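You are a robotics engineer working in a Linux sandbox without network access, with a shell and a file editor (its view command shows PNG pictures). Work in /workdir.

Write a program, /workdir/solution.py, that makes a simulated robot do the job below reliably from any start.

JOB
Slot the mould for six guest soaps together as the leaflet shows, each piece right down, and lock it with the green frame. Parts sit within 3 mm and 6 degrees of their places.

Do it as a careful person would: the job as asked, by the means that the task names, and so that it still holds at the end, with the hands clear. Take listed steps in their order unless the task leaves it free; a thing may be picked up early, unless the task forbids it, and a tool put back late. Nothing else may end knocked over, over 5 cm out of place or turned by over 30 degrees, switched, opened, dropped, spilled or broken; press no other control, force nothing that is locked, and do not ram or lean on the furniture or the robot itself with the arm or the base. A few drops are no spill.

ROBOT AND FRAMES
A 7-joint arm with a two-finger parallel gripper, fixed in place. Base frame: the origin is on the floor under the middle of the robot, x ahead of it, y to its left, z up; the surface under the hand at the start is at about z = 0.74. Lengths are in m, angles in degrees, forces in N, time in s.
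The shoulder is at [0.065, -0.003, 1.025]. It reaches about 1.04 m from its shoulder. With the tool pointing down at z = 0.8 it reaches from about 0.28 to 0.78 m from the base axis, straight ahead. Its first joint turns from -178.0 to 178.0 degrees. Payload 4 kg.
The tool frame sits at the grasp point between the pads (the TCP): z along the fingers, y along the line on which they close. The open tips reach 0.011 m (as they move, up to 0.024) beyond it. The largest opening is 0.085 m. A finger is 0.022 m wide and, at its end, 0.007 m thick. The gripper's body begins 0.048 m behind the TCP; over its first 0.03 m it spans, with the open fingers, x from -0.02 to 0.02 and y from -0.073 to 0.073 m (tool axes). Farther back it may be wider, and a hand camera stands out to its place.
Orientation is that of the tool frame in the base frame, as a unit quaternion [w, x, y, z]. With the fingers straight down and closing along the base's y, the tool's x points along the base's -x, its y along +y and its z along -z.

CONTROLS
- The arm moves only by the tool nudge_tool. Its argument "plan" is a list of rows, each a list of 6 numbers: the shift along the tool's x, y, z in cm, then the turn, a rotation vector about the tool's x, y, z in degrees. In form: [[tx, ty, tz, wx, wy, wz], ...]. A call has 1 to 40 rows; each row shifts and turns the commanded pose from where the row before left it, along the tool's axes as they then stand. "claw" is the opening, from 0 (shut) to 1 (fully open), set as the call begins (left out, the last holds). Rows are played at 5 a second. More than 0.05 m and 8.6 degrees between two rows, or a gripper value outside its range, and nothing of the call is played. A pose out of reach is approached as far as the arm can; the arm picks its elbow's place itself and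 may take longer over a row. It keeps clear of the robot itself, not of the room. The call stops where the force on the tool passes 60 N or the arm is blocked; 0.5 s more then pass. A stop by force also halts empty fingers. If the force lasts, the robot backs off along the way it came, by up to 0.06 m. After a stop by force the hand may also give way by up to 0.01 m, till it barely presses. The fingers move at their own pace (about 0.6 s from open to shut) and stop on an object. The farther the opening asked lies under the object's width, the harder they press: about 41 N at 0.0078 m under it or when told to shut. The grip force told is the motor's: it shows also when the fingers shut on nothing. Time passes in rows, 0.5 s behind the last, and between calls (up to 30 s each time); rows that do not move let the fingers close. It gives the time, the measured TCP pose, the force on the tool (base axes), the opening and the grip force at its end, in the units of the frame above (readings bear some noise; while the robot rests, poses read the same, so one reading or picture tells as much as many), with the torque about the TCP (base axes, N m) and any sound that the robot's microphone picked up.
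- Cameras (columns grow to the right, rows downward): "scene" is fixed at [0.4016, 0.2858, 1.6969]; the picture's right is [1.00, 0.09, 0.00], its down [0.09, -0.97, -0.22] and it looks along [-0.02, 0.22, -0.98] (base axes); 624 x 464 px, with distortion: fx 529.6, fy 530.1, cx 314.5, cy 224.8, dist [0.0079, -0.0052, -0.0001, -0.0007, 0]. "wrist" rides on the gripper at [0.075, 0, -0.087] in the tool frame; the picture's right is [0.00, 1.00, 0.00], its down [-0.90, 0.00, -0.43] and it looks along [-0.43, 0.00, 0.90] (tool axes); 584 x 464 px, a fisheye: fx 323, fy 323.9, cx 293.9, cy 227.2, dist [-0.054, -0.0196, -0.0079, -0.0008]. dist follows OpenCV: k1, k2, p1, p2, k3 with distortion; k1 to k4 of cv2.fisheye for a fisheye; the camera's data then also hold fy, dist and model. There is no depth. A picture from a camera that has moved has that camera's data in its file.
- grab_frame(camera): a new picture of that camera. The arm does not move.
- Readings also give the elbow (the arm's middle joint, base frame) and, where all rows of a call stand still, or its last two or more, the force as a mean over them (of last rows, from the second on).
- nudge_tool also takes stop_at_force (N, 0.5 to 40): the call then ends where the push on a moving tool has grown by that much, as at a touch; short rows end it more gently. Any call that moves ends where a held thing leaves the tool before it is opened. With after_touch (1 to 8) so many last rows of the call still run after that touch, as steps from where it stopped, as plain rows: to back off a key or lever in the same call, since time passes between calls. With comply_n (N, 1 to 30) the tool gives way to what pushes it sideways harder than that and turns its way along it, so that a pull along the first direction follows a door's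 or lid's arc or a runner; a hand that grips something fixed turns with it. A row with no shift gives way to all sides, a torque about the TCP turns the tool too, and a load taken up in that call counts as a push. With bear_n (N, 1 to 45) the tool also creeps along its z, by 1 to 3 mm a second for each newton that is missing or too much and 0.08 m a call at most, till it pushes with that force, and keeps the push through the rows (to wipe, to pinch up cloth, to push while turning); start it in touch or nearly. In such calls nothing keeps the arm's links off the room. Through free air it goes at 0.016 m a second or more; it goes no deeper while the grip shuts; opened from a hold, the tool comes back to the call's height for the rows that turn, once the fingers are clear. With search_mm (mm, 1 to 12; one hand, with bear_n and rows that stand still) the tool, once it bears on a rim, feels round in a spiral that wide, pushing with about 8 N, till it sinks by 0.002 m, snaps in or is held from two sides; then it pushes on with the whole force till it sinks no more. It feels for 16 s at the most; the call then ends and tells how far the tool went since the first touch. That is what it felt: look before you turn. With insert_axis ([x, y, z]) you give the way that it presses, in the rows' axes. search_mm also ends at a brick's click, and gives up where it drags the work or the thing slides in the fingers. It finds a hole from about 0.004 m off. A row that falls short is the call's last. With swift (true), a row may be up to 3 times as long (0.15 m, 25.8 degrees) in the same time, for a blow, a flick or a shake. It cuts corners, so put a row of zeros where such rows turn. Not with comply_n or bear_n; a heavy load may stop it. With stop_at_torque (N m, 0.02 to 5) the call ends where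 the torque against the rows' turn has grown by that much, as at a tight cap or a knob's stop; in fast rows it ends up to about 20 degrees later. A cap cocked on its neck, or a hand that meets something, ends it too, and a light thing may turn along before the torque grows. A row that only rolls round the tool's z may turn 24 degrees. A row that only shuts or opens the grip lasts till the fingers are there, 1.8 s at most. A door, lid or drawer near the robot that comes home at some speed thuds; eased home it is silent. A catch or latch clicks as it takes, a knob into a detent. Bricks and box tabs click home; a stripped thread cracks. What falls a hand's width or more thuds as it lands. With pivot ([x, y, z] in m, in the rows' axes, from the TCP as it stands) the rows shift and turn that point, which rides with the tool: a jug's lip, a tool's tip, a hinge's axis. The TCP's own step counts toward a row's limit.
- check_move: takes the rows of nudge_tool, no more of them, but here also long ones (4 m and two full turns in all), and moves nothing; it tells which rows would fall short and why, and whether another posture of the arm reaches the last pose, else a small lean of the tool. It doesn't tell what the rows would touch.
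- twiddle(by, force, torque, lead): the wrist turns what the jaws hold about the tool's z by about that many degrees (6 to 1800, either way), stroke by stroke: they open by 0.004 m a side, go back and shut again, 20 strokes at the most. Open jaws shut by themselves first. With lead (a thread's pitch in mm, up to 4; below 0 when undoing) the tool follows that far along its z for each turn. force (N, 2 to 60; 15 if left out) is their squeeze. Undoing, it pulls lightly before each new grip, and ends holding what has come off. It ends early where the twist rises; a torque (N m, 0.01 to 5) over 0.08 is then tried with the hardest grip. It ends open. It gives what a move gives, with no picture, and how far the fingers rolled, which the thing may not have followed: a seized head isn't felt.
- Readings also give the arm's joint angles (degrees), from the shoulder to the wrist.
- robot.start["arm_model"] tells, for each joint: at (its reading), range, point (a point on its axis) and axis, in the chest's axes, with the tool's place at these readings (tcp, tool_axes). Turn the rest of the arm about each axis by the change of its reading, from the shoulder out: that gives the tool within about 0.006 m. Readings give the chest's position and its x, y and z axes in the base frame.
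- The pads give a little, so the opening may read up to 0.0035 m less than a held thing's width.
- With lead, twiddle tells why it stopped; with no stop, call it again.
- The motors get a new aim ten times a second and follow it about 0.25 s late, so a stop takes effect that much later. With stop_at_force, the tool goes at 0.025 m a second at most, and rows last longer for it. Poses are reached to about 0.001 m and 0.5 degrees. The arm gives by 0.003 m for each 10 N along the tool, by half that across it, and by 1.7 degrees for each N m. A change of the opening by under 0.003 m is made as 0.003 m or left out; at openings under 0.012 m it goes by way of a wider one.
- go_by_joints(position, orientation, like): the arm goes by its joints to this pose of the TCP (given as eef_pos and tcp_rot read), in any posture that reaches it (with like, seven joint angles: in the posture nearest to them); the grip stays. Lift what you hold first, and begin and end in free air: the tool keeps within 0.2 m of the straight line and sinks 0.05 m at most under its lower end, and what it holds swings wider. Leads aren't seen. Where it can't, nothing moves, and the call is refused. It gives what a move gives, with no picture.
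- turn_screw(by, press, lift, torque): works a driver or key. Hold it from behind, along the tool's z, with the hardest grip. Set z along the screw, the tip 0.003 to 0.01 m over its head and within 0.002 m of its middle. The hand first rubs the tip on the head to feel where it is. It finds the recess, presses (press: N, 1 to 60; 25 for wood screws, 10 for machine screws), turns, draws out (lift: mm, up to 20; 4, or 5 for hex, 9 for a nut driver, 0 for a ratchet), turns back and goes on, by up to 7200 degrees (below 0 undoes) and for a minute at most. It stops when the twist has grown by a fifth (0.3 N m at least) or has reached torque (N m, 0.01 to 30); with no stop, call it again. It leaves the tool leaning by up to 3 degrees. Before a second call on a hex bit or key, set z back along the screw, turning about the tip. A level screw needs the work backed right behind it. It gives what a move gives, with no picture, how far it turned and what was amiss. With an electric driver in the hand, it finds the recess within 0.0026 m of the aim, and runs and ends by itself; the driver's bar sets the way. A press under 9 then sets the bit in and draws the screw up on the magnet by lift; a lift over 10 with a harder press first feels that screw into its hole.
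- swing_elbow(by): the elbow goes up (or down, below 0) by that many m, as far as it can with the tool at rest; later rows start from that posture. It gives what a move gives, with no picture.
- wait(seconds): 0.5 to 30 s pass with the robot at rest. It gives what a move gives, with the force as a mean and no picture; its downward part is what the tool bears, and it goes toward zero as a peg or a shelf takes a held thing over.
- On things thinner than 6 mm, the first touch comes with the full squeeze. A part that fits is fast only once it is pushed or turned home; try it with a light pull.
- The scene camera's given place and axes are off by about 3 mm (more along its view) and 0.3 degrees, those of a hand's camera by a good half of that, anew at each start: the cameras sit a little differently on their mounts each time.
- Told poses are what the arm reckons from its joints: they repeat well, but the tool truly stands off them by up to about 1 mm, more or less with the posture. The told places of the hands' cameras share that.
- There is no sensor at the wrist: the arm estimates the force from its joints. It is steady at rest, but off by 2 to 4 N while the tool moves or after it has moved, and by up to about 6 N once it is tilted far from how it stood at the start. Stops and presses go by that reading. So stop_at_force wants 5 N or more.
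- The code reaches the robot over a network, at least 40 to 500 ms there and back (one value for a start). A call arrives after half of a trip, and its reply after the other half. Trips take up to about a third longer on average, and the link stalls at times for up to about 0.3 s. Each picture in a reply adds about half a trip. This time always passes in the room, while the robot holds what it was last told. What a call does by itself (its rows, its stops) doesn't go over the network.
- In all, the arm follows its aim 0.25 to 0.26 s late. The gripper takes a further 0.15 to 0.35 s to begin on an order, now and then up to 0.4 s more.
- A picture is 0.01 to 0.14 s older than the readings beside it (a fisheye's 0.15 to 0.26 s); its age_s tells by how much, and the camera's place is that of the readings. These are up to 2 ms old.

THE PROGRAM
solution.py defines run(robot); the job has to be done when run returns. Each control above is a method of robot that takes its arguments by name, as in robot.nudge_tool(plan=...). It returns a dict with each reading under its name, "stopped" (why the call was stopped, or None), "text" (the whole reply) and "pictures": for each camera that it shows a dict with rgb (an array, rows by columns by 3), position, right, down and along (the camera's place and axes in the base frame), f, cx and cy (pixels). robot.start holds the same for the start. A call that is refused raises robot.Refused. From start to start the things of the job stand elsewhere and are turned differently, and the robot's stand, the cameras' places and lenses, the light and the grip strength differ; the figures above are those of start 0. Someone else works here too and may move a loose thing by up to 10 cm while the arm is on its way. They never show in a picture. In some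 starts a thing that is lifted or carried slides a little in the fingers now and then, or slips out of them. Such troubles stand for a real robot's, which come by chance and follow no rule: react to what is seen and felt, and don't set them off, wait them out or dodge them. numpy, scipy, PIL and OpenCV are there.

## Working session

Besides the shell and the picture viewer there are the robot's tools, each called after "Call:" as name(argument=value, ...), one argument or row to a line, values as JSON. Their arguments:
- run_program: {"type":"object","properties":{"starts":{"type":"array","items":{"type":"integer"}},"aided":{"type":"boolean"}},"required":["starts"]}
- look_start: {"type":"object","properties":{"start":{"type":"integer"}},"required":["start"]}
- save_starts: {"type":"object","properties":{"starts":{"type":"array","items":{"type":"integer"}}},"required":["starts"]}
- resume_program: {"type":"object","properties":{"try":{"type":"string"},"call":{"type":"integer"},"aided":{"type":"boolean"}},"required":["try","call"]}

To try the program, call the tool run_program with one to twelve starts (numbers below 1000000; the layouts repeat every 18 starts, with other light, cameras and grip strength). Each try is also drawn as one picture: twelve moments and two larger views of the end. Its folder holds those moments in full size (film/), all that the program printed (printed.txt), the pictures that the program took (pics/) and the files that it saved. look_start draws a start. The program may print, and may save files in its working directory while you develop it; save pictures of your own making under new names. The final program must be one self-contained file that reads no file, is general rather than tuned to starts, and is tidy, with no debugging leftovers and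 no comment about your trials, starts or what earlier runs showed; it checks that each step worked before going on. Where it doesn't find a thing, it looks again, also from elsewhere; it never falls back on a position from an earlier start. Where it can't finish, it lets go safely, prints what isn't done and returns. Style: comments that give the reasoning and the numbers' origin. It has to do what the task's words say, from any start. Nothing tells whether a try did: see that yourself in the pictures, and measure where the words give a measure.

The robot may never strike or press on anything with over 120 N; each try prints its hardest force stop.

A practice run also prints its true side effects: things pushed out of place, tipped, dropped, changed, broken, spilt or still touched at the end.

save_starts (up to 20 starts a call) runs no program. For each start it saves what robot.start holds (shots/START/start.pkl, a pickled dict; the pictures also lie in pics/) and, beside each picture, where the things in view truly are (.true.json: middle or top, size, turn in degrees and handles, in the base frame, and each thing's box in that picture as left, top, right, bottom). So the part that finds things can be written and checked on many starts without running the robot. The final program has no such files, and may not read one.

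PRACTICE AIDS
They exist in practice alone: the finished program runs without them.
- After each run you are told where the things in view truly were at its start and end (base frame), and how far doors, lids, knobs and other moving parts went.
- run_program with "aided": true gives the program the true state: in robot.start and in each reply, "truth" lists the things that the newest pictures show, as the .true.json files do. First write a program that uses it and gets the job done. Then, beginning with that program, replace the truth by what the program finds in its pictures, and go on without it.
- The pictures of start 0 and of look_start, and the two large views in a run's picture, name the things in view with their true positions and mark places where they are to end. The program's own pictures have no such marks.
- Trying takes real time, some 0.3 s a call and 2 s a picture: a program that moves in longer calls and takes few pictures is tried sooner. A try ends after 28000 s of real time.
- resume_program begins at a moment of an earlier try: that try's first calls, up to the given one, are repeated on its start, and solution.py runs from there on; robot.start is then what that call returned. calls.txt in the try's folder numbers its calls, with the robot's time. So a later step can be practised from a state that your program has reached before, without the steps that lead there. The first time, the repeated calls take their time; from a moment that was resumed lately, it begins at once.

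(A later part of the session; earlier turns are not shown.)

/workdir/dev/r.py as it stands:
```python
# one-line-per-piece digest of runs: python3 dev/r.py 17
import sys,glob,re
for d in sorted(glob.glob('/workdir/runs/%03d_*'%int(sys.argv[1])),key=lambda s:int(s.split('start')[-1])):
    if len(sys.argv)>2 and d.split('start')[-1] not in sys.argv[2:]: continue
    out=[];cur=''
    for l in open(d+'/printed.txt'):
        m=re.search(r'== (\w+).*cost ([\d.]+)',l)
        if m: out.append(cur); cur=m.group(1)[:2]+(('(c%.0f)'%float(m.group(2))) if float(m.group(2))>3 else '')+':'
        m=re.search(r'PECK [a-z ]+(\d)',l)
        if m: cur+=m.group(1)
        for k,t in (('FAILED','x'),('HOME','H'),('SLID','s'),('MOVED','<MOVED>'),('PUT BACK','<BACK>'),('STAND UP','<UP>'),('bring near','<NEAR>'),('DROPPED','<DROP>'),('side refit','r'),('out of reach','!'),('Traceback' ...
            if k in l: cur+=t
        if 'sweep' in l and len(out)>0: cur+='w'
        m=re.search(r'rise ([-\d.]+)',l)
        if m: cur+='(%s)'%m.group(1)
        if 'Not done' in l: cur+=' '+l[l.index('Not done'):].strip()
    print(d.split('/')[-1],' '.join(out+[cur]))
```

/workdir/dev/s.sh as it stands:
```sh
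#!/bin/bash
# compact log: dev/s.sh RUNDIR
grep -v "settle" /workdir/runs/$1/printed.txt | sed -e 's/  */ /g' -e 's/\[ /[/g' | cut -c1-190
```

Call:
run_program(
  starts=[4,5],
  aided=true,
)

```text
start 4: the program ran to its end; ended at 412 s after 300 calls; force stops 0; side effects: none; picture: runs/017_start4/film.png
truly, at the start (base frame, m): mould base middle [0.467, 0.366, 0.748], turned -49.0 degrees; mould side middle [0.218, 0.475, 0.773], turned -135.0 degrees; mould side middle [0.249, 0.444, 0.773], turned -135.0 degrees; mould end middle [0.485, 0.122, 0.769], turned -45.0 degrees; mould end middle [0.571, 0.208, 0.769], turned -45.0 degrees; short divider middle [0.518, 0.089, 0.769], turned -45.0 degrees; short divider middle [0.604, 0.176, 0.769], turned -45.0 degrees; long divider middle [0.282, 0.411, 0.77], turned 45.0 degrees; clamping frame middle [0.337, 0.212, 0.757], turned 120.0 degrees; scrap tray middle [0.162, 0.629, 0.751], turned -45.0 degrees; new wick middle [0.014, 0.566, 0.756], turned -45.0 degrees
truly, at the end (base frame, m): mould base middle [0.467, 0.366, 0.748], turned -49.0 degrees; mould side middle [0.429, 0.334, 0.775], turned -49.0 degrees; mould side middle [0.504, 0.399, 0.775], turned 131.0 degrees; mould end middle [0.408, 0.434, 0.779], turned -49.0 degrees; mould end middle [0.525, 0.299, 0.779], turned -49.0 degrees; short divider middle [0.448, 0.389, 0.779], turned -49.0 degrees; short divider middle [0.486, 0.345, 0.779], turned -49.0 degrees; long divider middle [0.466, 0.367, 0.779], turned -50.0 degrees; clamping frame middle [0.467, 0.366, 0.81], turned 131.0 degrees; leaflet middle [0.649, 0.493, 0.873], turned -38.0 degrees
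  0.12  0.4  -0.   -0.   -0.2 ] w 0.0040 T:[ 0.6  0.3 -0.8] tilt 0 
   settle base match 0.84 moved [ 0.14  0.18 -0.02 -0.04  0.02 -0.03]
      [snap 72]       seen x [-0.66 -0.03] y [-0.51  1.21] z [0.29 0.34] F [0.1, -1.0, 5.3] drift [-0.4  -1.   -0.92  0.01]
   settle base match 0.82 moved [-0.67  0.09  0.15  0.05  0.12 -0.03]
      [snap 73] CHECK long divider match ['1.00', '0.97'] [ 1.28 -0.46  0.36 -0.46  0.07 -0.87] rise 0.5 lean [0.09 0.11] T:[ 0.8  0.7 -0.5] tilt 0
      [snap 74]       [snap 75] == frame cost 0.1 clock 364.9
   settle frame match 0.94 moved [-0.24  0.23 -0.2   0.03 -0.07  0.06]
      [snap 76]    width 0.0096 32.4 [-0.6, 0.8, 1.4]
   held ['0.71', '0.72'] [-0.14 -0.    0.3  -0.44 -0.07 -0.1 ] w 0.0096 T:[1.3 0.6 0.5] tilt 0 
   settle base match 0.81 moved [ 0.05 -0.25  0.25 -0.07 -0.02 -0.01]
      [snap 77]       seen x [0.11 0.11] y [-0.66  0.93] z [34.9  34.25] F [-0.8, -0.6, 0.5] drift [-0.74 -0.74  0.05 -0.16]
   held ['0.66', '0.66'] [-0.09 -0.1   0.49 -0.69 -0.03 -0.05] w 0.0096 T:[ 0.1  0.2 -0.6] tilt 2 
   side refit 0.31 [ 0.66  0.49  0.01  0.27 -0.02  0.01]
   settle base match 0.76 moved [-0.06  0.27  0.13  0.03  0.02 -0.08]
      [snap 78]       seen x [0.64 0.78] y [ 0.01 -0.18] z [13.68 21.43] F [-0.3, 0.4, 1.1] drift [-0.45 -0.45  0.56  0.04]
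PECK frame 0 [0, 0] [1.2 0.  0. ]
   held ['0.71', '0.69'] [-0.02 -0.21  0.45 -0.88 -0.11 -0.09] w 0.0096 T:[ 1.3  0.3 -0.4] tilt 3 
   settle base match 0.64 moved [ 0.1  -0.12 -0.09  0.01 -0.02  0.09]
      [snap 79]       seen x [0.98 1.19] y [0.22 0.47] z [ 4.73 14.08] F [0.3, -0.3, 0.7] drift [-0.53 -0.53  0.64  0.14]
PECK frame 1 [0, 0] [-1.2  0.   0. ]
   held ['0.70', '0.70'] [-0.08 -0.21  0.19 -0.45  0.04 -0.16] w 0.0096 T:[0.7 0.1 0.2] tilt 1 
   settle base match 0.75 moved [ 0.04 -0.24  0.03  0.   -0.   -0.03]
      [snap 80]       seen x [-0.9 -0.9] y [0.42 0.41] z [4.86 4.68] F [-0.5, -1.5, 0.9] drift [-0.45 -0.45  0.55 -0.07]
HOME frame
   held ['0.77', '0.77'] [-0.1  -0.35  0.88 -1.05 -0.05 -0.14] w 0.0096 T:[ 0.6  0.2 -0.6] tilt 0 
   settle base match 0.70 moved [ 0.02  0.22  0.04  0.01 -0.02  0.12]
      [snap 81]       seen x [0.41 0.41] y [0.82 0.79] z [0.41 0.75] F [-0.3, -0.9, 3.1] drift [-0.49 -0.49  0.87  0.46]
   settle base match 0.92 moved [ 0.24  0.07 -0.12 -0.06  0.03 -0.13]
      [snap 82] CHECK frame match ['0.84', '0.84'] [-0.4  -0.68 -0.24 -0.21 -0.05  0.19] rise 0.1 lean [-0.09  0.23] T:[0.6 1.1 0.1] tilt 0
      [snap 83]       [snap 84]

start 5: the program ran to its end; ended at 575 s after 355 calls; force stops 0; side effects: none; picture: runs/017_start5/film.png
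truly, at the start (base frame, m): mould base middle [0.482, 0.445, 0.748], turned 115.0 degrees; mould side middle [0.218, 0.546, 0.773], turned -135.0 degrees; mould side middle [0.249, 0.514, 0.773], turned -135.0 degrees; mould end middle [0.485, 0.192, 0.769], turned -45.0 degrees; mould end middle [0.571, 0.279, 0.769], turned -45.0 degrees; short divider middle [0.518, 0.16, 0.769], turned -45.0 degrees; short divider middle [0.604, 0.246, 0.769], turned -45.0 degrees; long divider middle [0.282, 0.482, 0.77], turned 45.0 degrees; clamping frame middle [0.323, 0.321, 0.757], turned -47.0 degrees; scrap tray middle [0.163, 0.7, 0.751], turned -45.0 degrees; new wick middle [0.014, 0.636, 0.756], turned -45.0 degrees
truly, at the end (base frame, m): mould base middle [0.484, 0.445, 0.748], turned 115.0 degrees; mould side middle [0.439, 0.425, 0.775], turned -65.0 degrees; mould side middle [0.529, 0.466, 0.775], turned 115.0 degrees; mould end middle [0.448, 0.526, 0.779], turned -65.0 degrees; mould end middle [0.522, 0.364, 0.779], turned -65.0 degrees; short divider middle [0.473, 0.472, 0.779], turned -65.0 degrees; short divider middle [0.497, 0.419, 0.779], turned -65.0 degrees; long divider middle [0.485, 0.445, 0.779], turned 115.0 degrees; clamping frame middle [0.484, 0.445, 0.81], turned -65.0 degrees; leaflet middle [0.686, 0.603, 0.873], turned -45.0 degrees
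long divider
   held ['0.93', '0.89'] [-0.24  0.04  0.22 -0.   -0.05 -0.13] w 0.0040 T:[ 0.4 -0.1 -0.7] tilt 0 
   settle base match 0.86 moved [-0.16  0.2  -0.31 -0.04 -0.03 -0.02]
      [snap 83]       seen x [-0.23  0.2 ] y [-0.2  -0.92] z [0.22 0.25] F [-0.9, -1.3, 3.1] drift [ 0.17 -0.27 -0.37 -0.54]
   settle base match 0.91 moved [-0.06  0.02 -0.01  0.09 -0.03 -0.05]
      [snap 84] CHECK long divider match ['0.86', '0.98'] [-0.16  1.86  0.3   0.67 -0.05  0.02] rise 0.4 lean [ 0.5  -0.24] T:[ 0.6 -0.4 -0.7] tilt 0
      [snap 85]       [snap 86] == frame cost 0.3 clock 522.0
   settle frame match 0.96 moved [ 0.1   0.08 -0.44  0.02  0.01  0.  ]
      [snap 87]    width 0.0100 24.5 [-1.4, 0.8, -0.5]
   held ['0.75', '0.75'] [-0.12  0.25  0.4  -0.16  0.08  0.17] w 0.0096 T:[ 0.  -0.2  0.3] tilt 0 
   settle base match 0.88 moved [-0.11  0.11 -0.09 -0.05  0.07 -0.02]
      [snap 88]       seen x [0.33 0.34] y [ 0.72 -0.66] z [36.04 35.82] F [0.3, -1.9, 0.0] drift [-0.29 -0.29  0.52  0.05]
   held ['0.88', '0.88'] [-0.12  0.06  0.38 -0.18  0.12  0.1 ] w 0.0096 T:[ 0.3 -0.4 -0.6] tilt 2 
   settle base match 0.67 moved [-0.39  0.05 -0.01  0.02 -0.04  0.04]
      [snap 89]       seen x [1.11 1.3 ] y [0.8  1.28] z [13.46 22.05] F [0.5, -1.4, 0.1] drift [-0.4  -0.4   0.69  0.15]
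PECK frame 0 [0, 0] [1.2 0.  0. ]
   held ['0.82', '0.82'] [-0.12  0.01  0.36 -0.24  0.13  0.08] w 0.0096 T:[ 0.4  0.1 -0.5] tilt 2 
   settle base match 0.81 moved [-0.06 -0.33  0.17 -0.03  0.03 -0.02]
      [snap 90]       seen x [0.79 0.97] y [-0.01  0.67] z [ 4.25 12.89] F [0.2, -0.6, 0.4] drift [-0.37 -0.37  0.81  0.03]
PECK frame 1 [0, 0] [-1.2  0.   0. ]
   held ['0.74', '0.74'] [-0.17  0.03  0.15 -0.1   0.29  0.06] w 0.0096 T:[ 0.5 -0.8 -0.4] tilt 0 
   settle base match 0.84 moved [ 0.16  0.15  0.01  0.03 -0.03  0.05]
      [snap 91]       seen x [-0.76 -0.76] y [0.43 0.68] z [5.05 3.81] F [0.7, -0.7, 0.4] drift [-0.4  -0.4   0.78  0.41]
HOME frame
   held ['0.87', '0.87'] [-0.12 -0.03  0.11 -0.31  0.2   0.  ] w 0.0096 T:[ 0.6 -0.2 -0.1] tilt 0 
   settle base match 0.84 moved [-0.02 -0.13 -0.2  -0.    0.03 -0.01]
      [snap 92]       seen x [0.07 0.07] y [0.39 0.81] z [-0.05  0.6 ] F [-0.8, -0.7, 2.8] drift [-0.42 -0.42  0.99  0.54]
   settle base match 0.91 moved [ 0.21  0.31  0.04 -0.05  0.04  0.13]
      [snap 93] CHECK frame match ['0.81', '0.72'] [ 0.05 -0.6  -0.1  -0.07 -0.01 -0.17] rise -0.0 lean [-0.09  0.21] T:[0.  0.4 0.4] tilt 0
      [snap 94]       [snap 95]
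```

```bash
cd /workdir; python3 dev/r.py 17; ls -l --time-style=full-iso runs/017_start*/printed.txt solution.py | awk '{print $7,$9}'; grep -c TOOLDIFF runs/017*/printed.txt; dev/s.sh 017_start5 | grep -B4 FAILED | grep -v held | sed 's/\[snap [0-9]*\]//g' | cut -c1-150 | head -30
```

```text
017_start4  si:01H(-0.0) si:01H(0.6) en:01H(0.7) en:01H(0.7) sh:01H(0.6) sh:01H(0.4) lo:012H(0.5) fr:r01H(0.1)
017_start5  si:01H(-0.1) si:01H(0.1) en:01H(0.6) en:01rHrr(0.8) sh:01H(0.2) sh:01Hr<BACK><UP>r<UP> sh:01H(-0.1) lo:012H(0.4) fr:01H(-0.0)
13:41:59.709462942 runs/017_start4/printed.txt
13:53:20.020540528 runs/017_start5/printed.txt
13:14:48.680560958 solution.py
runs/017_start4/printed.txt:0
runs/017_start5/printed.txt:0
```

View /workdir/runs/017_start5/film.png

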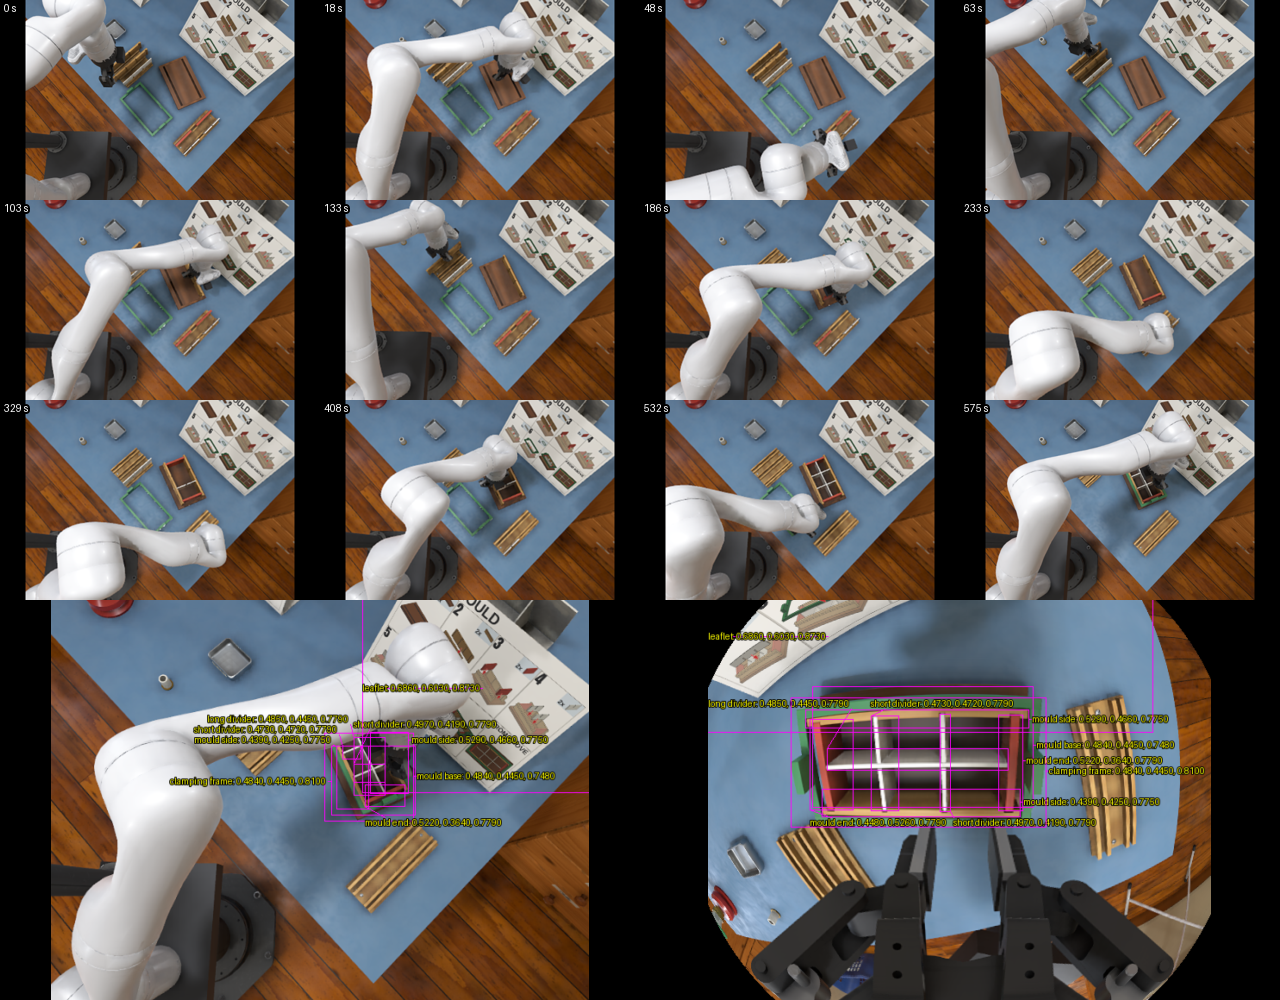

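```bash
cd /workdir; ls; ls dev; wc -l dev/p*.py; cat dev/build.sh; cat dev/p1_model.py
```

```text
__pycache__
dev
dev_old14
pics
runs
shots
solution.py
start0
ba.py
base_lib.py
build.sh
dbg.py
exp.py
geo.py
p1_model.py
p2_vision.py
p3_arm.py
p4_job.py
r.py
s.sh
t1.py
t2.py
t3.py
t4.py
t5.py
t6.py
t7.py
t8.py
t9.py
v.py
  162 dev/p1_model.py
  320 dev/p2_vision.py
  168 dev/p3_arm.py
  555 dev/p4_job.py
 1205 total
#!/bin/bash
cd /workdir
if [ "$1" = final ]; then cat dev/p0_head.py dev/p1_model.py dev/p2_vision.py dev/p3_arm.py dev/p4_job.py | grep -v '#DBG' > solution.py
else cat dev/p1_model.py dev/p2_vision.py dev/p3_arm.py dev/dbg.py dev/p4_job.py > solution.py; fi
python3 -m py_compile solution.py && wc -l solution.py
import cv2
import numpy as np
from scipy.spatial import cKDTree
from scipy.spatial.transform import Rotation

MM = 0.001
DEG = np.pi / 180
TABLE_Z = 0.74


# ---------------------------------------------------------------- poses

def pose(x=0.0, y=0.0, z=0.0, yaw=0.0, pitch=0.0, roll=0.0):
    """A 4x4 pose from metres and degrees."""
    T = np.eye(4)
    T[:3, :3] = Rotation.from_euler("ZYX", [yaw, pitch, roll], degrees=True).as_matrix()
    T[:3, 3] = x, y, z
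    return T


def twist(v):
    """A 4x4 pose from a shift and a rotation vector."""
    T = np.eye(4)
    T[:3, :3] = Rotation.from_rotvec(v[3:]).as_matrix()
    T[:3, 3] = v[:3]
    return T


def gap(A, B):
    """Shift and rotation vector that lead from pose A to pose B, in A's axes."""
    D = inv(A) @ B
    return np.r_[D[:3, 3], Rotation.from_matrix(D[:3, :3]).as_rotvec()]


def inv(T):
    return np.linalg.inv(T)


def apply(T, points):
    return points @ T[:3, :3].T + T[:3, 3]


def heading(T):
    return np.degrees(np.arctan2(T[1, 0], T[0, 0]))


def wrap(degrees):
    return (degrees + 180.0) % 360.0 - 180.0


def raised(T, dz):
    return pose(z=dz) @ T


def spread(x, y, z, roll, pitch, yaw):
    """Standard deviations of a pose, given in mm and degrees."""
    return np.array([x * MM, y * MM, z * MM, roll * DEG, pitch * DEG, yaw * DEG])


# ---------------------------------------------------------------- the parts

def inside(points, boxes):
    return ((points[:, None] > boxes[:, 0]) & (points[:, None] < boxes[:, 1])).all(2).any(1)


def hidden(eye, points, boxes):
    """Which points have one of the boxes between them and the eye."""
    ray = points - eye
    ray = np.where(np.abs(ray) < 1e-9, 1e-9, ray)[:, None]
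    a = (boxes[:, 0] + 0.02 * MM - eye) / ray
    b = (boxes[:, 1] - 0.02 * MM - eye) / ray
    enter, leave = np.minimum(a, b).max(2), np.maximum(a, b).min(2)
    return ((enter < leave) & (enter < 1) & (leave > 0)).any(1)


class Shape:
    """A union of boxes (x0, x1, y0, y1, z0, z1 in mm), with points strewn along its outer edges.

    The origin lies in the middle of the underside; x runs along the part, z points up.
    """

    def __init__(self, name, hue, boxes):
        self.name, self.hue = name, hue
        self.boxes = np.sort(np.reshape(boxes, (-1, 3, 2)), axis=2).transpose(0, 2, 1) * MM
        self.low, self.high = self.boxes[:, 0].min(0), self.boxes[:, 1].max(0)
        self.corners = np.array([[[box[i, 0], box[j, 1], box[k, 2]] for i, j, k in np.ndindex(2, 2, 2)]
                                 for box in self.boxes])
        points, ways, outs = [], [], []
        for low, high in self.boxes:
            for along in range(3):
                b, c = np.eye(3)[(along + 1) % 3], np.eye(3)[(along + 2) % 3]
                length = high[along] - low[along]
                # Short edges get closer points: they alone fix a plate along its length.
                count = int(np.clip(length / (1.0 * MM), 2, max(8, length / (3.0 * MM))))
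                margin = min(1.0 * MM, 0.35 * length)
                steps = np.linspace(margin, length - margin, count)[:, None] * np.eye(3)[along]
                for corner in (0 * b, b, c, b + c):
                    line = low + corner * (high - low) + steps
                    # Round an outer edge, exactly one of the four quarters is solid.
                    solid = sum(inside(line + (i * b + j * c) * 0.05 * MM, self.boxes).astype(int)
                                for i in (1, -1) for j in (1, -1))
                    points.append(line[solid == 1])
                    ways += [np.eye(3)[along]] * len(points[-1])
                    outs += [2 * corner - b - c] * len(points[-1])
        self.points, self.ways, self.outs = np.vstack(points), np.array(ways), np.array(outs)


def both(make):
    return make(1) + make(-1)


def rails(half_length, channels):
    return [(-half_length, half_length, y + s * half, y + s * (half + 5), 6, 18)
            for y, half in channels for s in (1, -1)]


# Hues are log(red / green) and log(blue / green), which shade and exposure hardly change.
BLUE, BROWN, TAN = (-0.20, 0.13), (0.37, -0.32), (0.26, -0.49)
RED, WHITE, GREEN = (0.72, -0.27), (0.03, -0.07), (-0.46, -0.32)

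BASE = Shape("base", BROWN, [(-109.8, 109.8, -67.8, 67.8, 0, 8), (-100.8, 100.8, -41.8, 41.8, 8, 16)]
             + both(lambda s: [(-109.8, 109.8, s * 51.1, s * 67.8, 8, 16),
                               (s * 100.8, s * 109.8, -51.1, 51.1, 8, 16)]))
SIDE = Shape("side", TAN, [(-99.8, 99.8, -3.85, 0.85, 0, 55), (-99.8, 99.8, -8.9, -3.85, 39, 45),
                      (-26.3, 26.3, 0.85, 3.85, 0, 55)]
             + both(lambda s: [(s * 31.7, s * 84.3, 0.85, 3.85, 0, 55),
                               (s * 93.7, s * 99.8, 0.85, 3.85, 0, 55)]))
END = Shape("end", RED, [(-44.7, 44.7, -3.8, 3.8, 0, 47)])
SHORT = Shape("short divider", WHITE, [(-44.7, 44.7, -1.95, 1.95, 0, 23)]
              + both(lambda s: [(s * 2.7, s * 44.7, -1.95, 1.95, 23, 47)]))
LONG = Shape("long divider", WHITE, [(-84.2, 84.2, -1.95, 1.95, 24.5, 47), (-26.2, 26.2, -1.95, 1.95, 0, 24.5)]
             + both(lambda s: [(s * 31.7, s * 84.2, -1.95, 1.95, 0, 24.5)]))
FRAME = Shape("frame", GREEN, both(lambda s: [(-110.7, 110.7, s * 51.5, s * 60.8, 0, 12),
                                       (s * 101.1, s * 110.7, -51.5, 51.5, 0, 12),
                                       (s * 101.1, s * 110.7, -16, 16, 12, 34)]))
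LONG_RACK = Shape("rack of the long parts", TAN, [(-80, 80, -60, 60, 0, 6)]
                  + rails(80, [(-44, 5), (0, 5), (44, 3)]))
SHORT_RACK = Shape("rack of the short parts", TAN, [(-105, 105, -36, 36, 0, 6)]
                   + rails(105, [(-23, 5), (23, 3)]))


class Body:
    """A thing with a pose, relative to its parent: another body, HAND, or None for the room."""

    def __init__(self, shape, local, parent=None):
        self.shape, self.local, self.parent = shape, local, parent

    def world(self, tool=None):
        if self.parent is None:
            return self.local
        if self.parent is HAND:
            return tool @ self.local
        return self.parent.world(tool) @ self.local

    def chain(self):
        return [self] + (self.parent.chain() if isinstance(self.parent, Body) else [])

    def held(self):
        return self.chain()[-1].parent is HAND


HAND = "hand"
```

```bash
cd /workdir; cat dev/p2_vision.py
```

```text
# ---------------------------------------------------------------- seeing

# The hand camera's told place in the tool frame; its view leans 25.5 degrees towards the fingers.
CAMERA = pose(0.075, 0, -0.087, pitch=-25.5) @ pose(yaw=90)


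def finger_reach(opening):
    """How far the tips stand beyond the TCP: 24 mm shut, 11 mm open, on the links' arc."""
    return 0.024 - 0.013 * (opening / 0.085) ** 2


def hand_boxes(opening):
    """Generous boxes round the fingers, their links and the gripper's body, in the tool frame."""
    y, tip = opening / 2 / MM, finger_reach(opening) / MM + 1.5
    boxes = [(-22, 22, -45, 45, -140, -56), (-38, 38, -45, 45, -140, -67)] + both(lambda s: [
        (-13, 13, s * (y + 0.5), s * (y + 16), tip - 40, tip),
        (-20, 20, s * (y + 3), s * (y + 19), -90, tip - 48),
        (-20, 20, s * (y + 6), s * 75, -90, tip - 53)])
    return np.sort(np.reshape(boxes, (-1, 3, 2)), axis=2).transpose(0, 2, 1) * MM


def camera_pose(picture):
    T = pose(*picture["position"])
    T[:3, :3] = Rotation.from_matrix(np.c_[picture["right"], picture["down"], picture["along"]]).as_matrix()
    return T


def hues(rgb):
    logs = np.log(rgb + 0.02)
    return logs[..., [0, 2]] - logs[..., 1:2]


class View:
    """One picture with its camera."""

    def __init__(self, picture, told, opening):
        self.lens, self.told, self.opening = picture, told, opening
        self.rgb = np.asarray(picture["rgb"], np.float32) / 255
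        self.on_hand = picture.get("model") == "fisheye"
        self.tool = told @ inv(CAMERA) if self.on_hand else None
        # Blur mixes light, not grey levels: only with the gamma undone does an edge stay in its place.
        self.light = cv2.GaussianBlur(self.rgb ** 2.2, (0, 0), 0.6)
        # The table top, by far the largest blue thing, tells the camera's colour cast.
        every = hues(self.rgb[::3, ::3][self.rgb[::3, ::3, 2] > 0.3])
        blueness = every[:, 1] - every[:, 0]
        table = every[(blueness > 0.6 * np.percentile(blueness, 90)) & (every[:, 1] > 0)]
        self.cast = np.median(table, axis=0) - BLUE if len(table) > 500 else np.zeros(2)

    def project(self, points):
        """Pixels of points given in the camera's axes."""
        lens, k = self.lens, self.lens["dist"]
        x, y, z = points.T
        if self.on_hand:
            r = np.hypot(x, y) + 1e-12
            a = np.arctan2(r, z)
            scale = a * (1 + k[0] * a ** 2 + k[1] * a ** 4 + k[2] * a ** 6 + k[3] * a ** 8) / r
            u, v = x * scale, y * scale
        else:
            x, y = x / np.maximum(z, 1e-3), y / np.maximum(z, 1e-3)
            r2 = np.minimum(x * x + y * y, 2.0)
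            scale = 1 + k[0] * r2 + k[1] * r2 ** 2 + k[4] * r2 ** 3
            u = x * scale + 2 * k[2] * x * y + k[3] * (r2 + 2 * x * x)
            v = y * scale + 2 * k[3] * x * y + k[2] * (r2 + 2 * y * y)
        return np.c_[lens["f"] * u + lens["cx"], lens["fy"] * v + lens["cy"]]

    def covers(self, points, pixels):
        """Which points fall within the picture; the fisheye's round field ends at about 57 degrees."""
        rows, columns = self.rgb.shape[:2]
        ahead = points[:, 2] > np.cos(57 * DEG) * np.linalg.norm(points, axis=1)
        return ahead & (pixels > 3).all(1) & (pixels < [columns - 4, rows - 4]).all(1)

    def likeness(self, rgb, hue, width):
        """How near these colours are to a hue, from 0 to 1."""
        return np.exp(-0.5 * ((hues(rgb) - self.cast - hue) ** 2).sum(-1) / width ** 2)

    def edges(self, outline, radius):
        """Offsets along the outline's normals, in quarter pixels, and at each the slope of the light and
        the contrast in grey levels. An edge with another hue on its inner side counts for less."""
        steps = np.arange(-radius - 2, radius + 2.01, 0.25)
        across = outline.pixels[:, None] + steps[:, None] * outline.normals[:, None]
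        along = np.c_[-outline.normals[:, 1], outline.normals[:, 0]][:, None]
        light = np.maximum(np.mean([cv2.remap(self.light, (across + side * along).astype(np.float32), None,
                                              cv2.INTER_CUBIC, borderMode=cv2.BORDER_REPLICATE)
                                    for side in (-1, 0, 1)], axis=0), 0)
        grey = light ** (1 / 2.2)
        slope = np.linalg.norm(light[:, 9:-3] - light[:, 3:-9], axis=2)
        contrast = 255 * np.linalg.norm(grey[:, 9:-3] - grey[:, 3:-9], axis=2) / 1.5
        like = self.likeness(grey, outline.body.shape.hue, 0.2)
        own = np.where(outline.inner[:, None], np.minimum(like[:, :-12], like[:, 12:]), like[:, :-12])
        return steps[6:-6], slope, contrast, 0.15 + 0.85 * own

    def nearest_edges(self, outline, radius):
        """For each point: the offset in pixels to the most likely edge, and how sure that edge is (0 to 1)."""
        steps, slope, contrast, own = self.edges(outline, radius)
        peak = np.zeros(slope.shape, bool)
        peak[:, 2:-2] = (slope[:, 2:-2] >= slope[:, 1:-3]) & (slope[:, 2:-2] > slope[:, 3:-1])
        merit = peak * contrast * own * np.exp(-0.5 * (steps / radius) ** 2)
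        row, best = np.arange(len(merit)), np.clip(merit.argmax(1), 2, len(steps) - 3)
        a, b, c = slope[row, best - 2], slope[row, best], slope[row, best + 2]
        offset = steps[best] + 0.5 * np.clip(0.5 * (a - c) / np.minimum(a - 2 * b + c, -1e-9), -1, 1)
        # Grain alone gives a contrast of about 2 grey levels.
        sure = np.clip((contrast[row, best] - 2) / 8, 0, 1) * np.minimum(2 * own[row, best], 1)
        return offset, sure * (merit.max(1) > 0)


class Outline:
    """The edge points of one body that a view should show."""

    def __init__(self, body, index, view, camera):
        self.body, self.ways = body, body.shape.ways[index]
        place = inv(camera) @ body.world(view.tool)
        self.points = apply(place, body.shape.points[index])
        self.pixels = view.project(self.points)
        slopes = np.stack([(view.project(self.points + 1e-6 * e) - self.pixels) / 1e-6 for e in np.eye(3)], 2)
        tangents = np.einsum("nij,nj->ni", slopes, self.ways @ place[:3, :3].T)
        length = np.linalg.norm(tangents, axis=1) + 1e-9
        self.normals = np.c_[-tangents[:, 1], tangents[:, 0]] / length[:, None]
        self.pull = np.einsum("ni,nij->nj", self.normals, slopes)
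        # Normals point away from the body; swell is how many pixels an edge moves as the body grows.
        swell = (self.pull * (body.shape.outs[index] @ place[:3, :3].T)).sum(1)
        sign = np.where(swell < 0, -1, 1)[:, None]
        self.normals, self.pull, self.swell = self.normals * sign, self.pull * sign, np.abs(swell)
        # An inner edge has a face of the body in view on either side, and often hardly any contrast.
        sight = (inv(place)[:3, 3] - body.shape.points[index]) * body.shape.outs[index]
        self.inner = (sight > 0.1 * np.linalg.norm(sight, axis=1)[:, None]).sum(1) == 2
        # An edge seen end-on tells nothing, and one on the underside is blurred by its own shadow.
        self.weight = np.clip(length / np.linalg.norm(self.pull, axis=1) / 0.5, 0, 1) ** 2
        if not body.held():
            self.weight *= np.where(body.shape.points[index, 2] < 0.1 * MM, 0.2, 1)
        # The camera lies in the plane of a held plate, so only edges across the plate tell how it has slid.
        self.blind = np.zeros((len(index), 6), bool)
        if body.held() and body.shape is not FRAME:
            self.blind[:, [0, 2, 4]] = self.ways[:, 1:2] == 0

    def jacobian(self, frame):
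        """Pixels that the points move along their normals per twist of a frame (given in camera axes)."""
        pull = self.pull @ frame[:3, :3]
        return np.c_[pull, np.cross(apply(inv(frame), self.points), pull)] * ~self.blind


class Scene:
    """What is known of the things, and the fitting of their edges to pictures."""

    def __init__(self):
        self.bodies = []
        self.mount = np.zeros(6)

    def camera(self, view):
        return view.told @ twist(self.mount) if view.on_hand else view.told

    def present(self, view):
        return [b for b in self.bodies if view.on_hand or not b.held()]

    def visible(self, view, camera, points):
        """Which points of the room are in the picture and behind neither the hand nor a known thing."""
        seen = apply(inv(camera), points)
        index = np.flatnonzero(view.covers(seen, view.project(seen)))
        screens = [(b.world(view.tool), b.shape.boxes) for b in self.present(view)]
        if view.on_hand:
            screens.append((view.tool, hand_boxes(view.opening)))
        for place, boxes in screens:
            back = inv(place)
            eye, there = apply(back, camera[:3, 3]), apply(back, points[index])
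            hull = np.array([[boxes[:, 0].min(0), boxes[:, 1].max(0)]])
            near = np.flatnonzero(hidden(eye, there, hull))
            index = np.delete(index, near[hidden(eye, there[near], boxes)])
        return index

    def outlines(self, view, camera, bodies):
        """The outlines of these bodies, of what they carry, and of what is in the hand."""
        found = []
        for body in self.present(view):
            if not body.held() and not any(b in bodies for b in body.chain()):
                continue
            index = self.visible(view, camera, apply(body.world(view.tool), body.shape.points))
            if len(index):
                found.append(Outline(body, index, view, camera))
        if found:
            # Two edges less than 3 pixels apart merge in the blur and pull each other off.
            every = np.vstack([o.pixels for o in found])
            tree = cKDTree(every)
            for o in found:
                distance, other = tree.query(o.pixels, k=12, distance_upper_bound=5)
                apart = every[np.minimum(other, len(every) - 1)] - o.pixels[:, None]
                across = np.abs(np.einsum("nkj,nj->nk", apart, o.normals))
                along = np.sqrt(np.maximum((apart ** 2).sum(2) - across ** 2, 0))
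                crowded = ((distance < 5) & (across > 0.5) & (across < 3) & (along > 1.5)).any(1)
                o.weight = o.weight * np.where(crowded, 0.5 if o.body.held() else 0.1, 1)
        return found

    def fit(self, views, free, radii=(4, 3, 2, 1.5, 1.5), mount=None, slack=None):
        """Move the free bodies till their edges lie on those of the pictures.

        free maps a body to its spread, or to (spread, expected pose). With mount, the hand camera's
        seat is fitted too; with slack, each picture may have been taken that far from where it is told.
        """
        bodies = list(free)
        sigma = [free[b][0] if isinstance(free[b], tuple) else free[b] for b in bodies]
        expected = [free[b][1] if isinstance(free[b], tuple) else b.local for b in bodies]
        fixed = np.full(6, 1e-9)
        sigma += [fixed if mount is None else mount] + [fixed if slack is None else slack] * len(views)
        # Blur makes a body look a little fatter or thinner. That must not pass for its being nearer or
        # farther, so each body has a swell as a further unknown.
        stiffness = np.r_[np.concatenate(sigma), np.full(len(bodies), 0.15 * MM)] ** -2.0
        slips = np.zeros((len(views), 6))
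        seat = 6 * len(bodies)
        for radius in radii:
            off = np.concatenate([gap(e, b.local) for e, b in zip(expected, bodies)]
                                 + [self.mount * (mount is not None), slips.ravel(), np.zeros(len(bodies))])
            normal, pull = np.diag(stiffness), -stiffness * off
            for n, view in enumerate(views):
                shift = view.tool @ twist(slips[n]) @ inv(view.tool) if view.on_hand else np.eye(4)
                camera = shift @ self.camera(view)
                for o in self.outlines(view, camera, bodies):
                    movers = [b for b in o.body.chain() if b in free]
                    if not movers:
                        continue
                    offset, sure = view.nearest_edges(o, radius)
                    # Edge places are good to about half a pixel; faint and far-off ones count less.
                    weight = o.weight * sure ** 2 / (1 + (offset / (0.3 * radius)) ** 2) / 0.5 ** 2
                    J = np.zeros((len(offset), len(off)))
                    for b in movers:
                        at = 6 * bodies.index(b)
                        J[:, at:at + 6] = o.jacobian(inv(camera) @ b.world(view.tool))
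                    J[:, bodies.index(movers[0]) - len(bodies)] = o.swell
                    if view.on_hand:
                        J[:, seat:seat + 6] = -o.jacobian(np.eye(4))
                        J[:, seat + 6 * n + 6:seat + 6 * n + 12] = -o.jacobian(inv(CAMERA))
                    normal += J.T @ (J * weight[:, None])
                    pull += J.T @ (weight * offset)
            step = np.linalg.solve(normal, pull)
            self.swells = step[-len(bodies):] * 1e3  #DBG
            step = step[:-len(bodies)].reshape(-1, 6)
            for b, s in zip(bodies, step):
                b.local = b.local @ twist(s)
            self.mount = self.mount + step[len(bodies)]
            slips += step[len(bodies) + 1:]
        return slips

    def match(self, view, bodies):
        """The share of these bodies' edges that the picture shows within a pixel.

        A thing that was shifted along its length still matches with its long edges, so the edges that
        run along and across are counted apart and the worse share is told.
        """
        hits, due = np.zeros(2), np.zeros(2)
        for o in self.outlines(view, self.camera(view), bodies):
            if o.body in bodies:
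                offset, sure = view.nearest_edges(o, 2)
                hit = (np.abs(offset) < 1) * sure
                kinds = o.ways[:, :2] * (o.weight * np.where(o.inner, 0.25 + 0.75 * sure, 1))[:, None]
                hits, due = hits + hit @ kinds, due + kinds.sum(0)
        overall = hits.sum() / max(due.sum(), 10)
        return ((hits + 2 * overall) / (due + 2)).min()

    def search(self, view, body, limits):
        """Try all poses of a body (with what it carries) within limits, in three of its six ways."""
        camera = self.camera(view)
        mine = [o for o in self.outlines(view, camera, [body]) if body in o.body.chain()]
        if not mine:
            return
        ways = np.flatnonzero(limits)
        J = np.vstack([o.jacobian(inv(camera) @ body.world(view.tool))[:, ways] for o in mine])
        # Edges across the body are few, but they alone tell where it is along its length.
        weight = np.concatenate([o.weight * (2 - o.ways[:, 0]) for o in mine])
        radius = int(np.clip((np.abs(J) @ limits[ways]).max(), 4, 60))
        found = [view.edges(o, radius) for o in mine]
        steps = found[0][0]
        merit = weight[:, None] * np.vstack([(0.3 + np.tanh(contrast / 15)) * own for _, _, contrast, own in found])
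        # The grid is so fine that most points move by 1.5 pixels at the most from node to node.
        counts = np.clip(np.percentile(np.abs(J), 97, axis=0) * limits[ways] / 1.5, 1, 16).astype(int)
        grid = np.stack(np.meshgrid(*[np.linspace(-1, 1, 2 * c + 1) for c in counts]), -1).reshape(-1, len(ways))
        # Among poses that look alike, the one nearest to the present one wins.
        score = -np.linalg.norm(grid, axis=1)
        grid = (grid * limits[ways]).astype(np.float32)
        for j, m in zip(J.astype(np.float32), merit):
            score += m[np.clip(np.rint((grid @ j - steps[0]) * 4).astype(int), 0, len(steps) - 1)]
        body.local = body.local @ twist(np.eye(6)[:, ways] @ grid[score.argmax()])

    def sweep(self, view, body, count=3):
        """The few flat poses at which the picture's colours look most like the body with all it carries."""
        camera, cell = self.camera(view), 3 * MM
        middle = camera[:3, 3] + camera[:3, 2] * (TABLE_Z - camera[2, 3]) / min(camera[2, 2], -0.5)
        steps = np.arange(-0.6, 0.6, cell)
        grid = np.stack(np.meshgrid(middle[0] + steps, middle[1] + steps), -1)
        flat = pose(*body.local[:2, 3], yaw=heading(body.local))
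        layers = {}
        for part in self.bodies:
            if body in part.chain():
                corners = apply(inv(flat) @ part.world(), part.shape.corners)
                top = round(float(corners[..., 2].max(1).min()), 3)
                layers.setdefault((part.shape.hue, top), []).extend(corners[..., :2])
        charts = []
        for hue, top in layers:
            seen = apply(inv(camera), np.c_[grid.reshape(-1, 2), np.full(len(steps) ** 2, top)])
            pixels = view.project(seen)
            pixels = np.where(view.covers(seen, pixels)[:, None], pixels, -9).reshape(grid.shape)
            charts.append(cv2.remap(view.likeness(view.rgb, hue, 0.13).astype(np.float32),
                                    pixels.astype(np.float32), None, cv2.INTER_LINEAR))
        best, yaws = np.full(grid.shape[:2], -np.inf), np.zeros(grid.shape[:2])
        for yaw in range(0, 360, 6):
            score = 0
            for chart, outlines in zip(charts, layers.values()):
                # The hue counts for a pose inside the outline, and against it in a band 12 mm wide round it.
                mask = np.zeros((99, 99), np.float32)
                for corners in outlines:
                    hull = cv2.convexHull(np.int32((corners @ pose(yaw=yaw)[:2, :2].T / cell + 49) * 16))
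                    cv2.fillConvexPoly(mask, hull, 1, shift=4)
                band = cv2.dilate(mask, cv2.getStructuringElement(cv2.MORPH_ELLIPSE, (9, 9))) - mask
                score = score + cv2.filter2D(chart, -1, mask / mask.sum() - band / band.sum()) / len(charts)
            yaws[score > best] = yaw
            best = np.maximum(best, score)
        found = []
        for _ in range(count):
            at = np.unravel_index(best.argmax(), best.shape)
            found.append((best[at], pose(*grid[at], yaw=yaws[at]) @ inv(flat) @ body.local))
            best[np.linalg.norm(grid - grid[at], axis=2) < 0.04] = -np.inf
        return found
```

```bash
cd /workdir; cat dev/p3_arm.py
```

```text
# ---------------------------------------------------------------- moving

FLIP = pose(roll=180)          # a tool that points down, in the axes of an upright thing
TRAVEL_Z = TABLE_Z + 0.145     # the mould's 63 mm, the 55 mm of a held side, and the 25 mm that it may slide
STILL = [0.0] * 6


class Arm:
    """Absolute tool poses on top of nudge_tool, whose rows add up from the last commanded pose."""

    def __init__(self, robot):
        self.robot = robot
        self.reading = robot.start
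        self.seen = None
        self.aim = self.tool
        self.errors = []
        self.camera_at(robot.start["pictures"]["wrist"])
        model = robot.start["arm_model"]
        points = np.array(model["point"])
        self.shoulder = np.array(robot.start["chest position"]) + [points[0, 0], points[0, 1], points[1, 2]]
        self.span = np.linalg.norm(points[3] - points[1]) + np.linalg.norm(points[5] - points[3])
        self.hand_length = np.linalg.norm(np.array(model["tcp"]) - points[5])

    @property
    def tool(self):
        """The tool's pose; a hand picture tells its turn ten times finer than the readings do."""
        if self.seen is not None:
            return self.seen
        w, x, y, z = self.reading["tcp_rot"]
        T = pose(*self.reading["eef_pos"])
        T[:3, :3] = Rotation.from_quat([x, y, z, w]).as_matrix()
        return T

    @property
    def opening(self):
        return self.reading["width"]

    def camera_at(self, picture):
        """The hand camera's pose in the frame of the tool's readings.

        Its told pose is off from those by a shift and a turn that stay the same in the room, a millimetre
        and a tenth of a degree or so. The mean over all pictures takes the readings' rounding out of them.
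        """
        told, due = camera_pose(picture), self.tool @ CAMERA
        self.errors.append(np.r_[(due - told)[:3, 3], Rotation.from_matrix((due @ inv(told))[:3, :3]).as_rotvec()])
        error = twist(np.mean(self.errors, axis=0))
        told[:3, :3] = error[:3, :3] @ told[:3, :3]
        return pose(*error[:3, 3]) @ told

    def look(self, camera="wrist"):
        # A picture is up to 0.26 s old and the arm creeps on for a moment, so let it come to rest first.
        self.reading, self.seen = self.robot.wait(seconds=0.5), None
        reply = self.robot.grab_frame(camera=camera)
        picture = reply["pictures"][camera]
        view = View(picture, self.camera_at(picture) if camera == "wrist" else camera_pose(picture), self.opening)
        if view.on_hand and np.abs(mmdeg(gap(self.tool, view.tool))[:3]).max() > 0.5: say("   TOOLDIFF", mmdeg(gap(self.tool, view.tool)))  #DBG
        view.truth = reply.get("truth")  #DBG
        self.seen = view.tool
        return view

    def wrist(self, T):
        return apply(T, np.array([0, 0, -self.hand_length])) - self.shoulder

    def spare(self, T):
        """How much longer the arm is than this pose needs."""
        return self.span - np.linalg.norm(self.wrist(T))

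    def swivel(self, T):
        """The last joint's angle at this pose with the elbow straight up; it ends at 175 degrees."""
        x, y, _ = self.wrist(T)
        return wrap(heading(T) - np.degrees(np.arctan2(y, x)))

    def play(self, rows, **options):
        """Play rows; tells whether they ran to their end."""
        for first in range(0, len(rows), 40):
            plan = rows[first:first + 40]
            self.reading, self.seen = self.robot.nudge_tool(plan=plan, **options), None
            path = [self.aim]
            for row in plan:
                start, way = path[-1], np.r_[np.divide(row[:3], 100), np.multiply(row[3:], DEG)]
                path += [start @ twist(way * share) for share in (0.25, 0.5, 0.75, 1)]
            self.aim = path[-1]
            if self.reading["stopped"] or "out of reach" in self.reading["text"]:
                say("   stopped:", (self.reading["stopped"] or "")[:70], self.reading["wrist_force"], [l for l in self.reading["text"].split("\n") if "reach" in l], self.reading["joint angles"])  #DBG
                # After a touch the commanded pose stays on the rows' line, as far along as the tool got.
                misses = [np.linalg.norm(gap(T, self.tool) * [1, 1, 1, 0.1, 0.1, 0.1]) for T in path]
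                self.aim = path[np.argmin(misses)] if min(misses) < 3 * MM else self.tool
                return False
        return True

    def move(self, *poses, step=0.04, turn=7.0, **options):
        """Go through these poses in straight lines, by at most step and turn a row."""
        rows, here = [], self.aim
        for goal in poses:
            start, way = here, gap(here, goal)
            count = int(max(1, np.ceil(np.linalg.norm(way[:3]) / step),
                            np.ceil(np.linalg.norm(way[3:]) / DEG / turn)))
            for k in range(1, count + 1):
                there = start @ twist(way * k / count)
                row = gap(here, there)
                rows.append([float(v) for v in np.r_[row[:3] * 100, row[3:] / DEG]])
                here = there
        done = self.play(rows + [STILL], **options)
        if LANDED: say("      landed", mmdeg(gap(self.aim, self.tool)), "F", self.reading["wrist_force"], "spare %.3f" % self.spare(self.aim), "j3", self.reading["joint angles"][2])  #DBG
        return done

    def grip(self, opening):
        self.play([STILL], claw=float(np.clip(opening / 0.085, 0, 1)))

    def straighten(self):
        """Bring the arm into its plain posture, elbow up, in which every joint has room on both sides."""
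        x, y, _ = self.wrist(self.tool)
        for swing, radius in ((0, 0.45), (0, 0.38), (20, 0.45), (-20, 0.45), (0, 0.52)):
            bearing = np.arctan2(y, x) / DEG + swing
            goal = pose(*self.shoulder[:2], TABLE_Z + 0.33, yaw=bearing) @ pose(x=radius, yaw=90) @ FLIP
            try:
                self.reading = self.robot.go_by_joints(
                    position=goal[:3, 3].tolist(), like=[bearing, 20, 0, 80, 0, 80, 90],
                    orientation=np.roll(Rotation.from_matrix(goal[:3, :3]).as_quat(), 1).tolist())
            except self.robot.Refused as refusal:
                say("refused", refusal)  #DBG
                continue
            self.seen = None
            self.aim = self.tool
            say("straightened", self.reading["joint angles"], self.reading["clock"], self.reading["stopped"])  #DBG
            if self.reading["joint angles"][1] > 0 and abs(self.reading["joint angles"][2]) < 20:
                return

    def within_reach(self, T):
        """The pose, drawn in towards the shoulder as far as it must be to leave the elbow a little bent."""
        wrist = self.wrist(T)
        radius, most = np.hypot(*wrist[:2]), np.sqrt(max((self.span - 0.008) ** 2 - wrist[2] ** 2, 0.01))
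        return pose(*(wrist[:2] * min(0, most / radius - 1))) @ T

    def travel(self, goal, pivot=np.eye(4), **options):
        """Up, across and down to a pose, turning the way round that keeps the last joint off its end.

        The pivot, a pose in the tool frame, goes across in a straight line.
        """
        here = self.aim
        height = max(TRAVEL_Z, here[2, 3], goal[2, 3])
        first, last = raised(here, height - here[2, 3]) @ pivot, raised(goal, height - goal[2, 3]) @ pivot
        swivel, joint = self.swivel(here), self.reading["joint angles"][6]
        if abs(swivel - joint) > 180:
            swivel += 360 * np.sign(joint - swivel)
        orbit = wrap(heading(goal) - self.swivel(goal) - heading(here) + self.swivel(here))
        turn = self.swivel(goal) - swivel + orbit
        lean = Rotation.from_matrix((inv(pose(yaw=turn) @ here) @ goal)[:3, :3]).as_rotvec()
        count = int(max(1, np.ceil(np.linalg.norm(last[:3, 3] - first[:3, 3]) / 0.03), np.ceil(abs(turn) / 6.5)))
        poses = []
        for share in np.linspace(0, 1, count + 1):
            T = pose(yaw=turn * share) @ here @ twist(np.r_[0, 0, 0, lean * share]) @ pivot
            T[:3, 3] = first[:3, 3] + share * (last[:3, 3] - first[:3, 3])
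            poses.append(self.within_reach(T @ inv(pivot)))
        done = self.move(*poses, self.within_reach(goal), step=0.04, turn=8.0, **options)
        self.trim()
        return done

    def trim(self):
        """In free air, learn from where the tool landed.

        The arm lands in steps of about a millimetre, so only half of a small miss is taken for real.
        """
        miss = gap(self.aim, self.tool)
        small = np.linalg.norm(miss[:3]) < 1.3 * MM and np.linalg.norm(miss[3:]) < 0.7 * DEG
        self.aim = self.aim @ twist(miss * (0.5 if small else 1))
```

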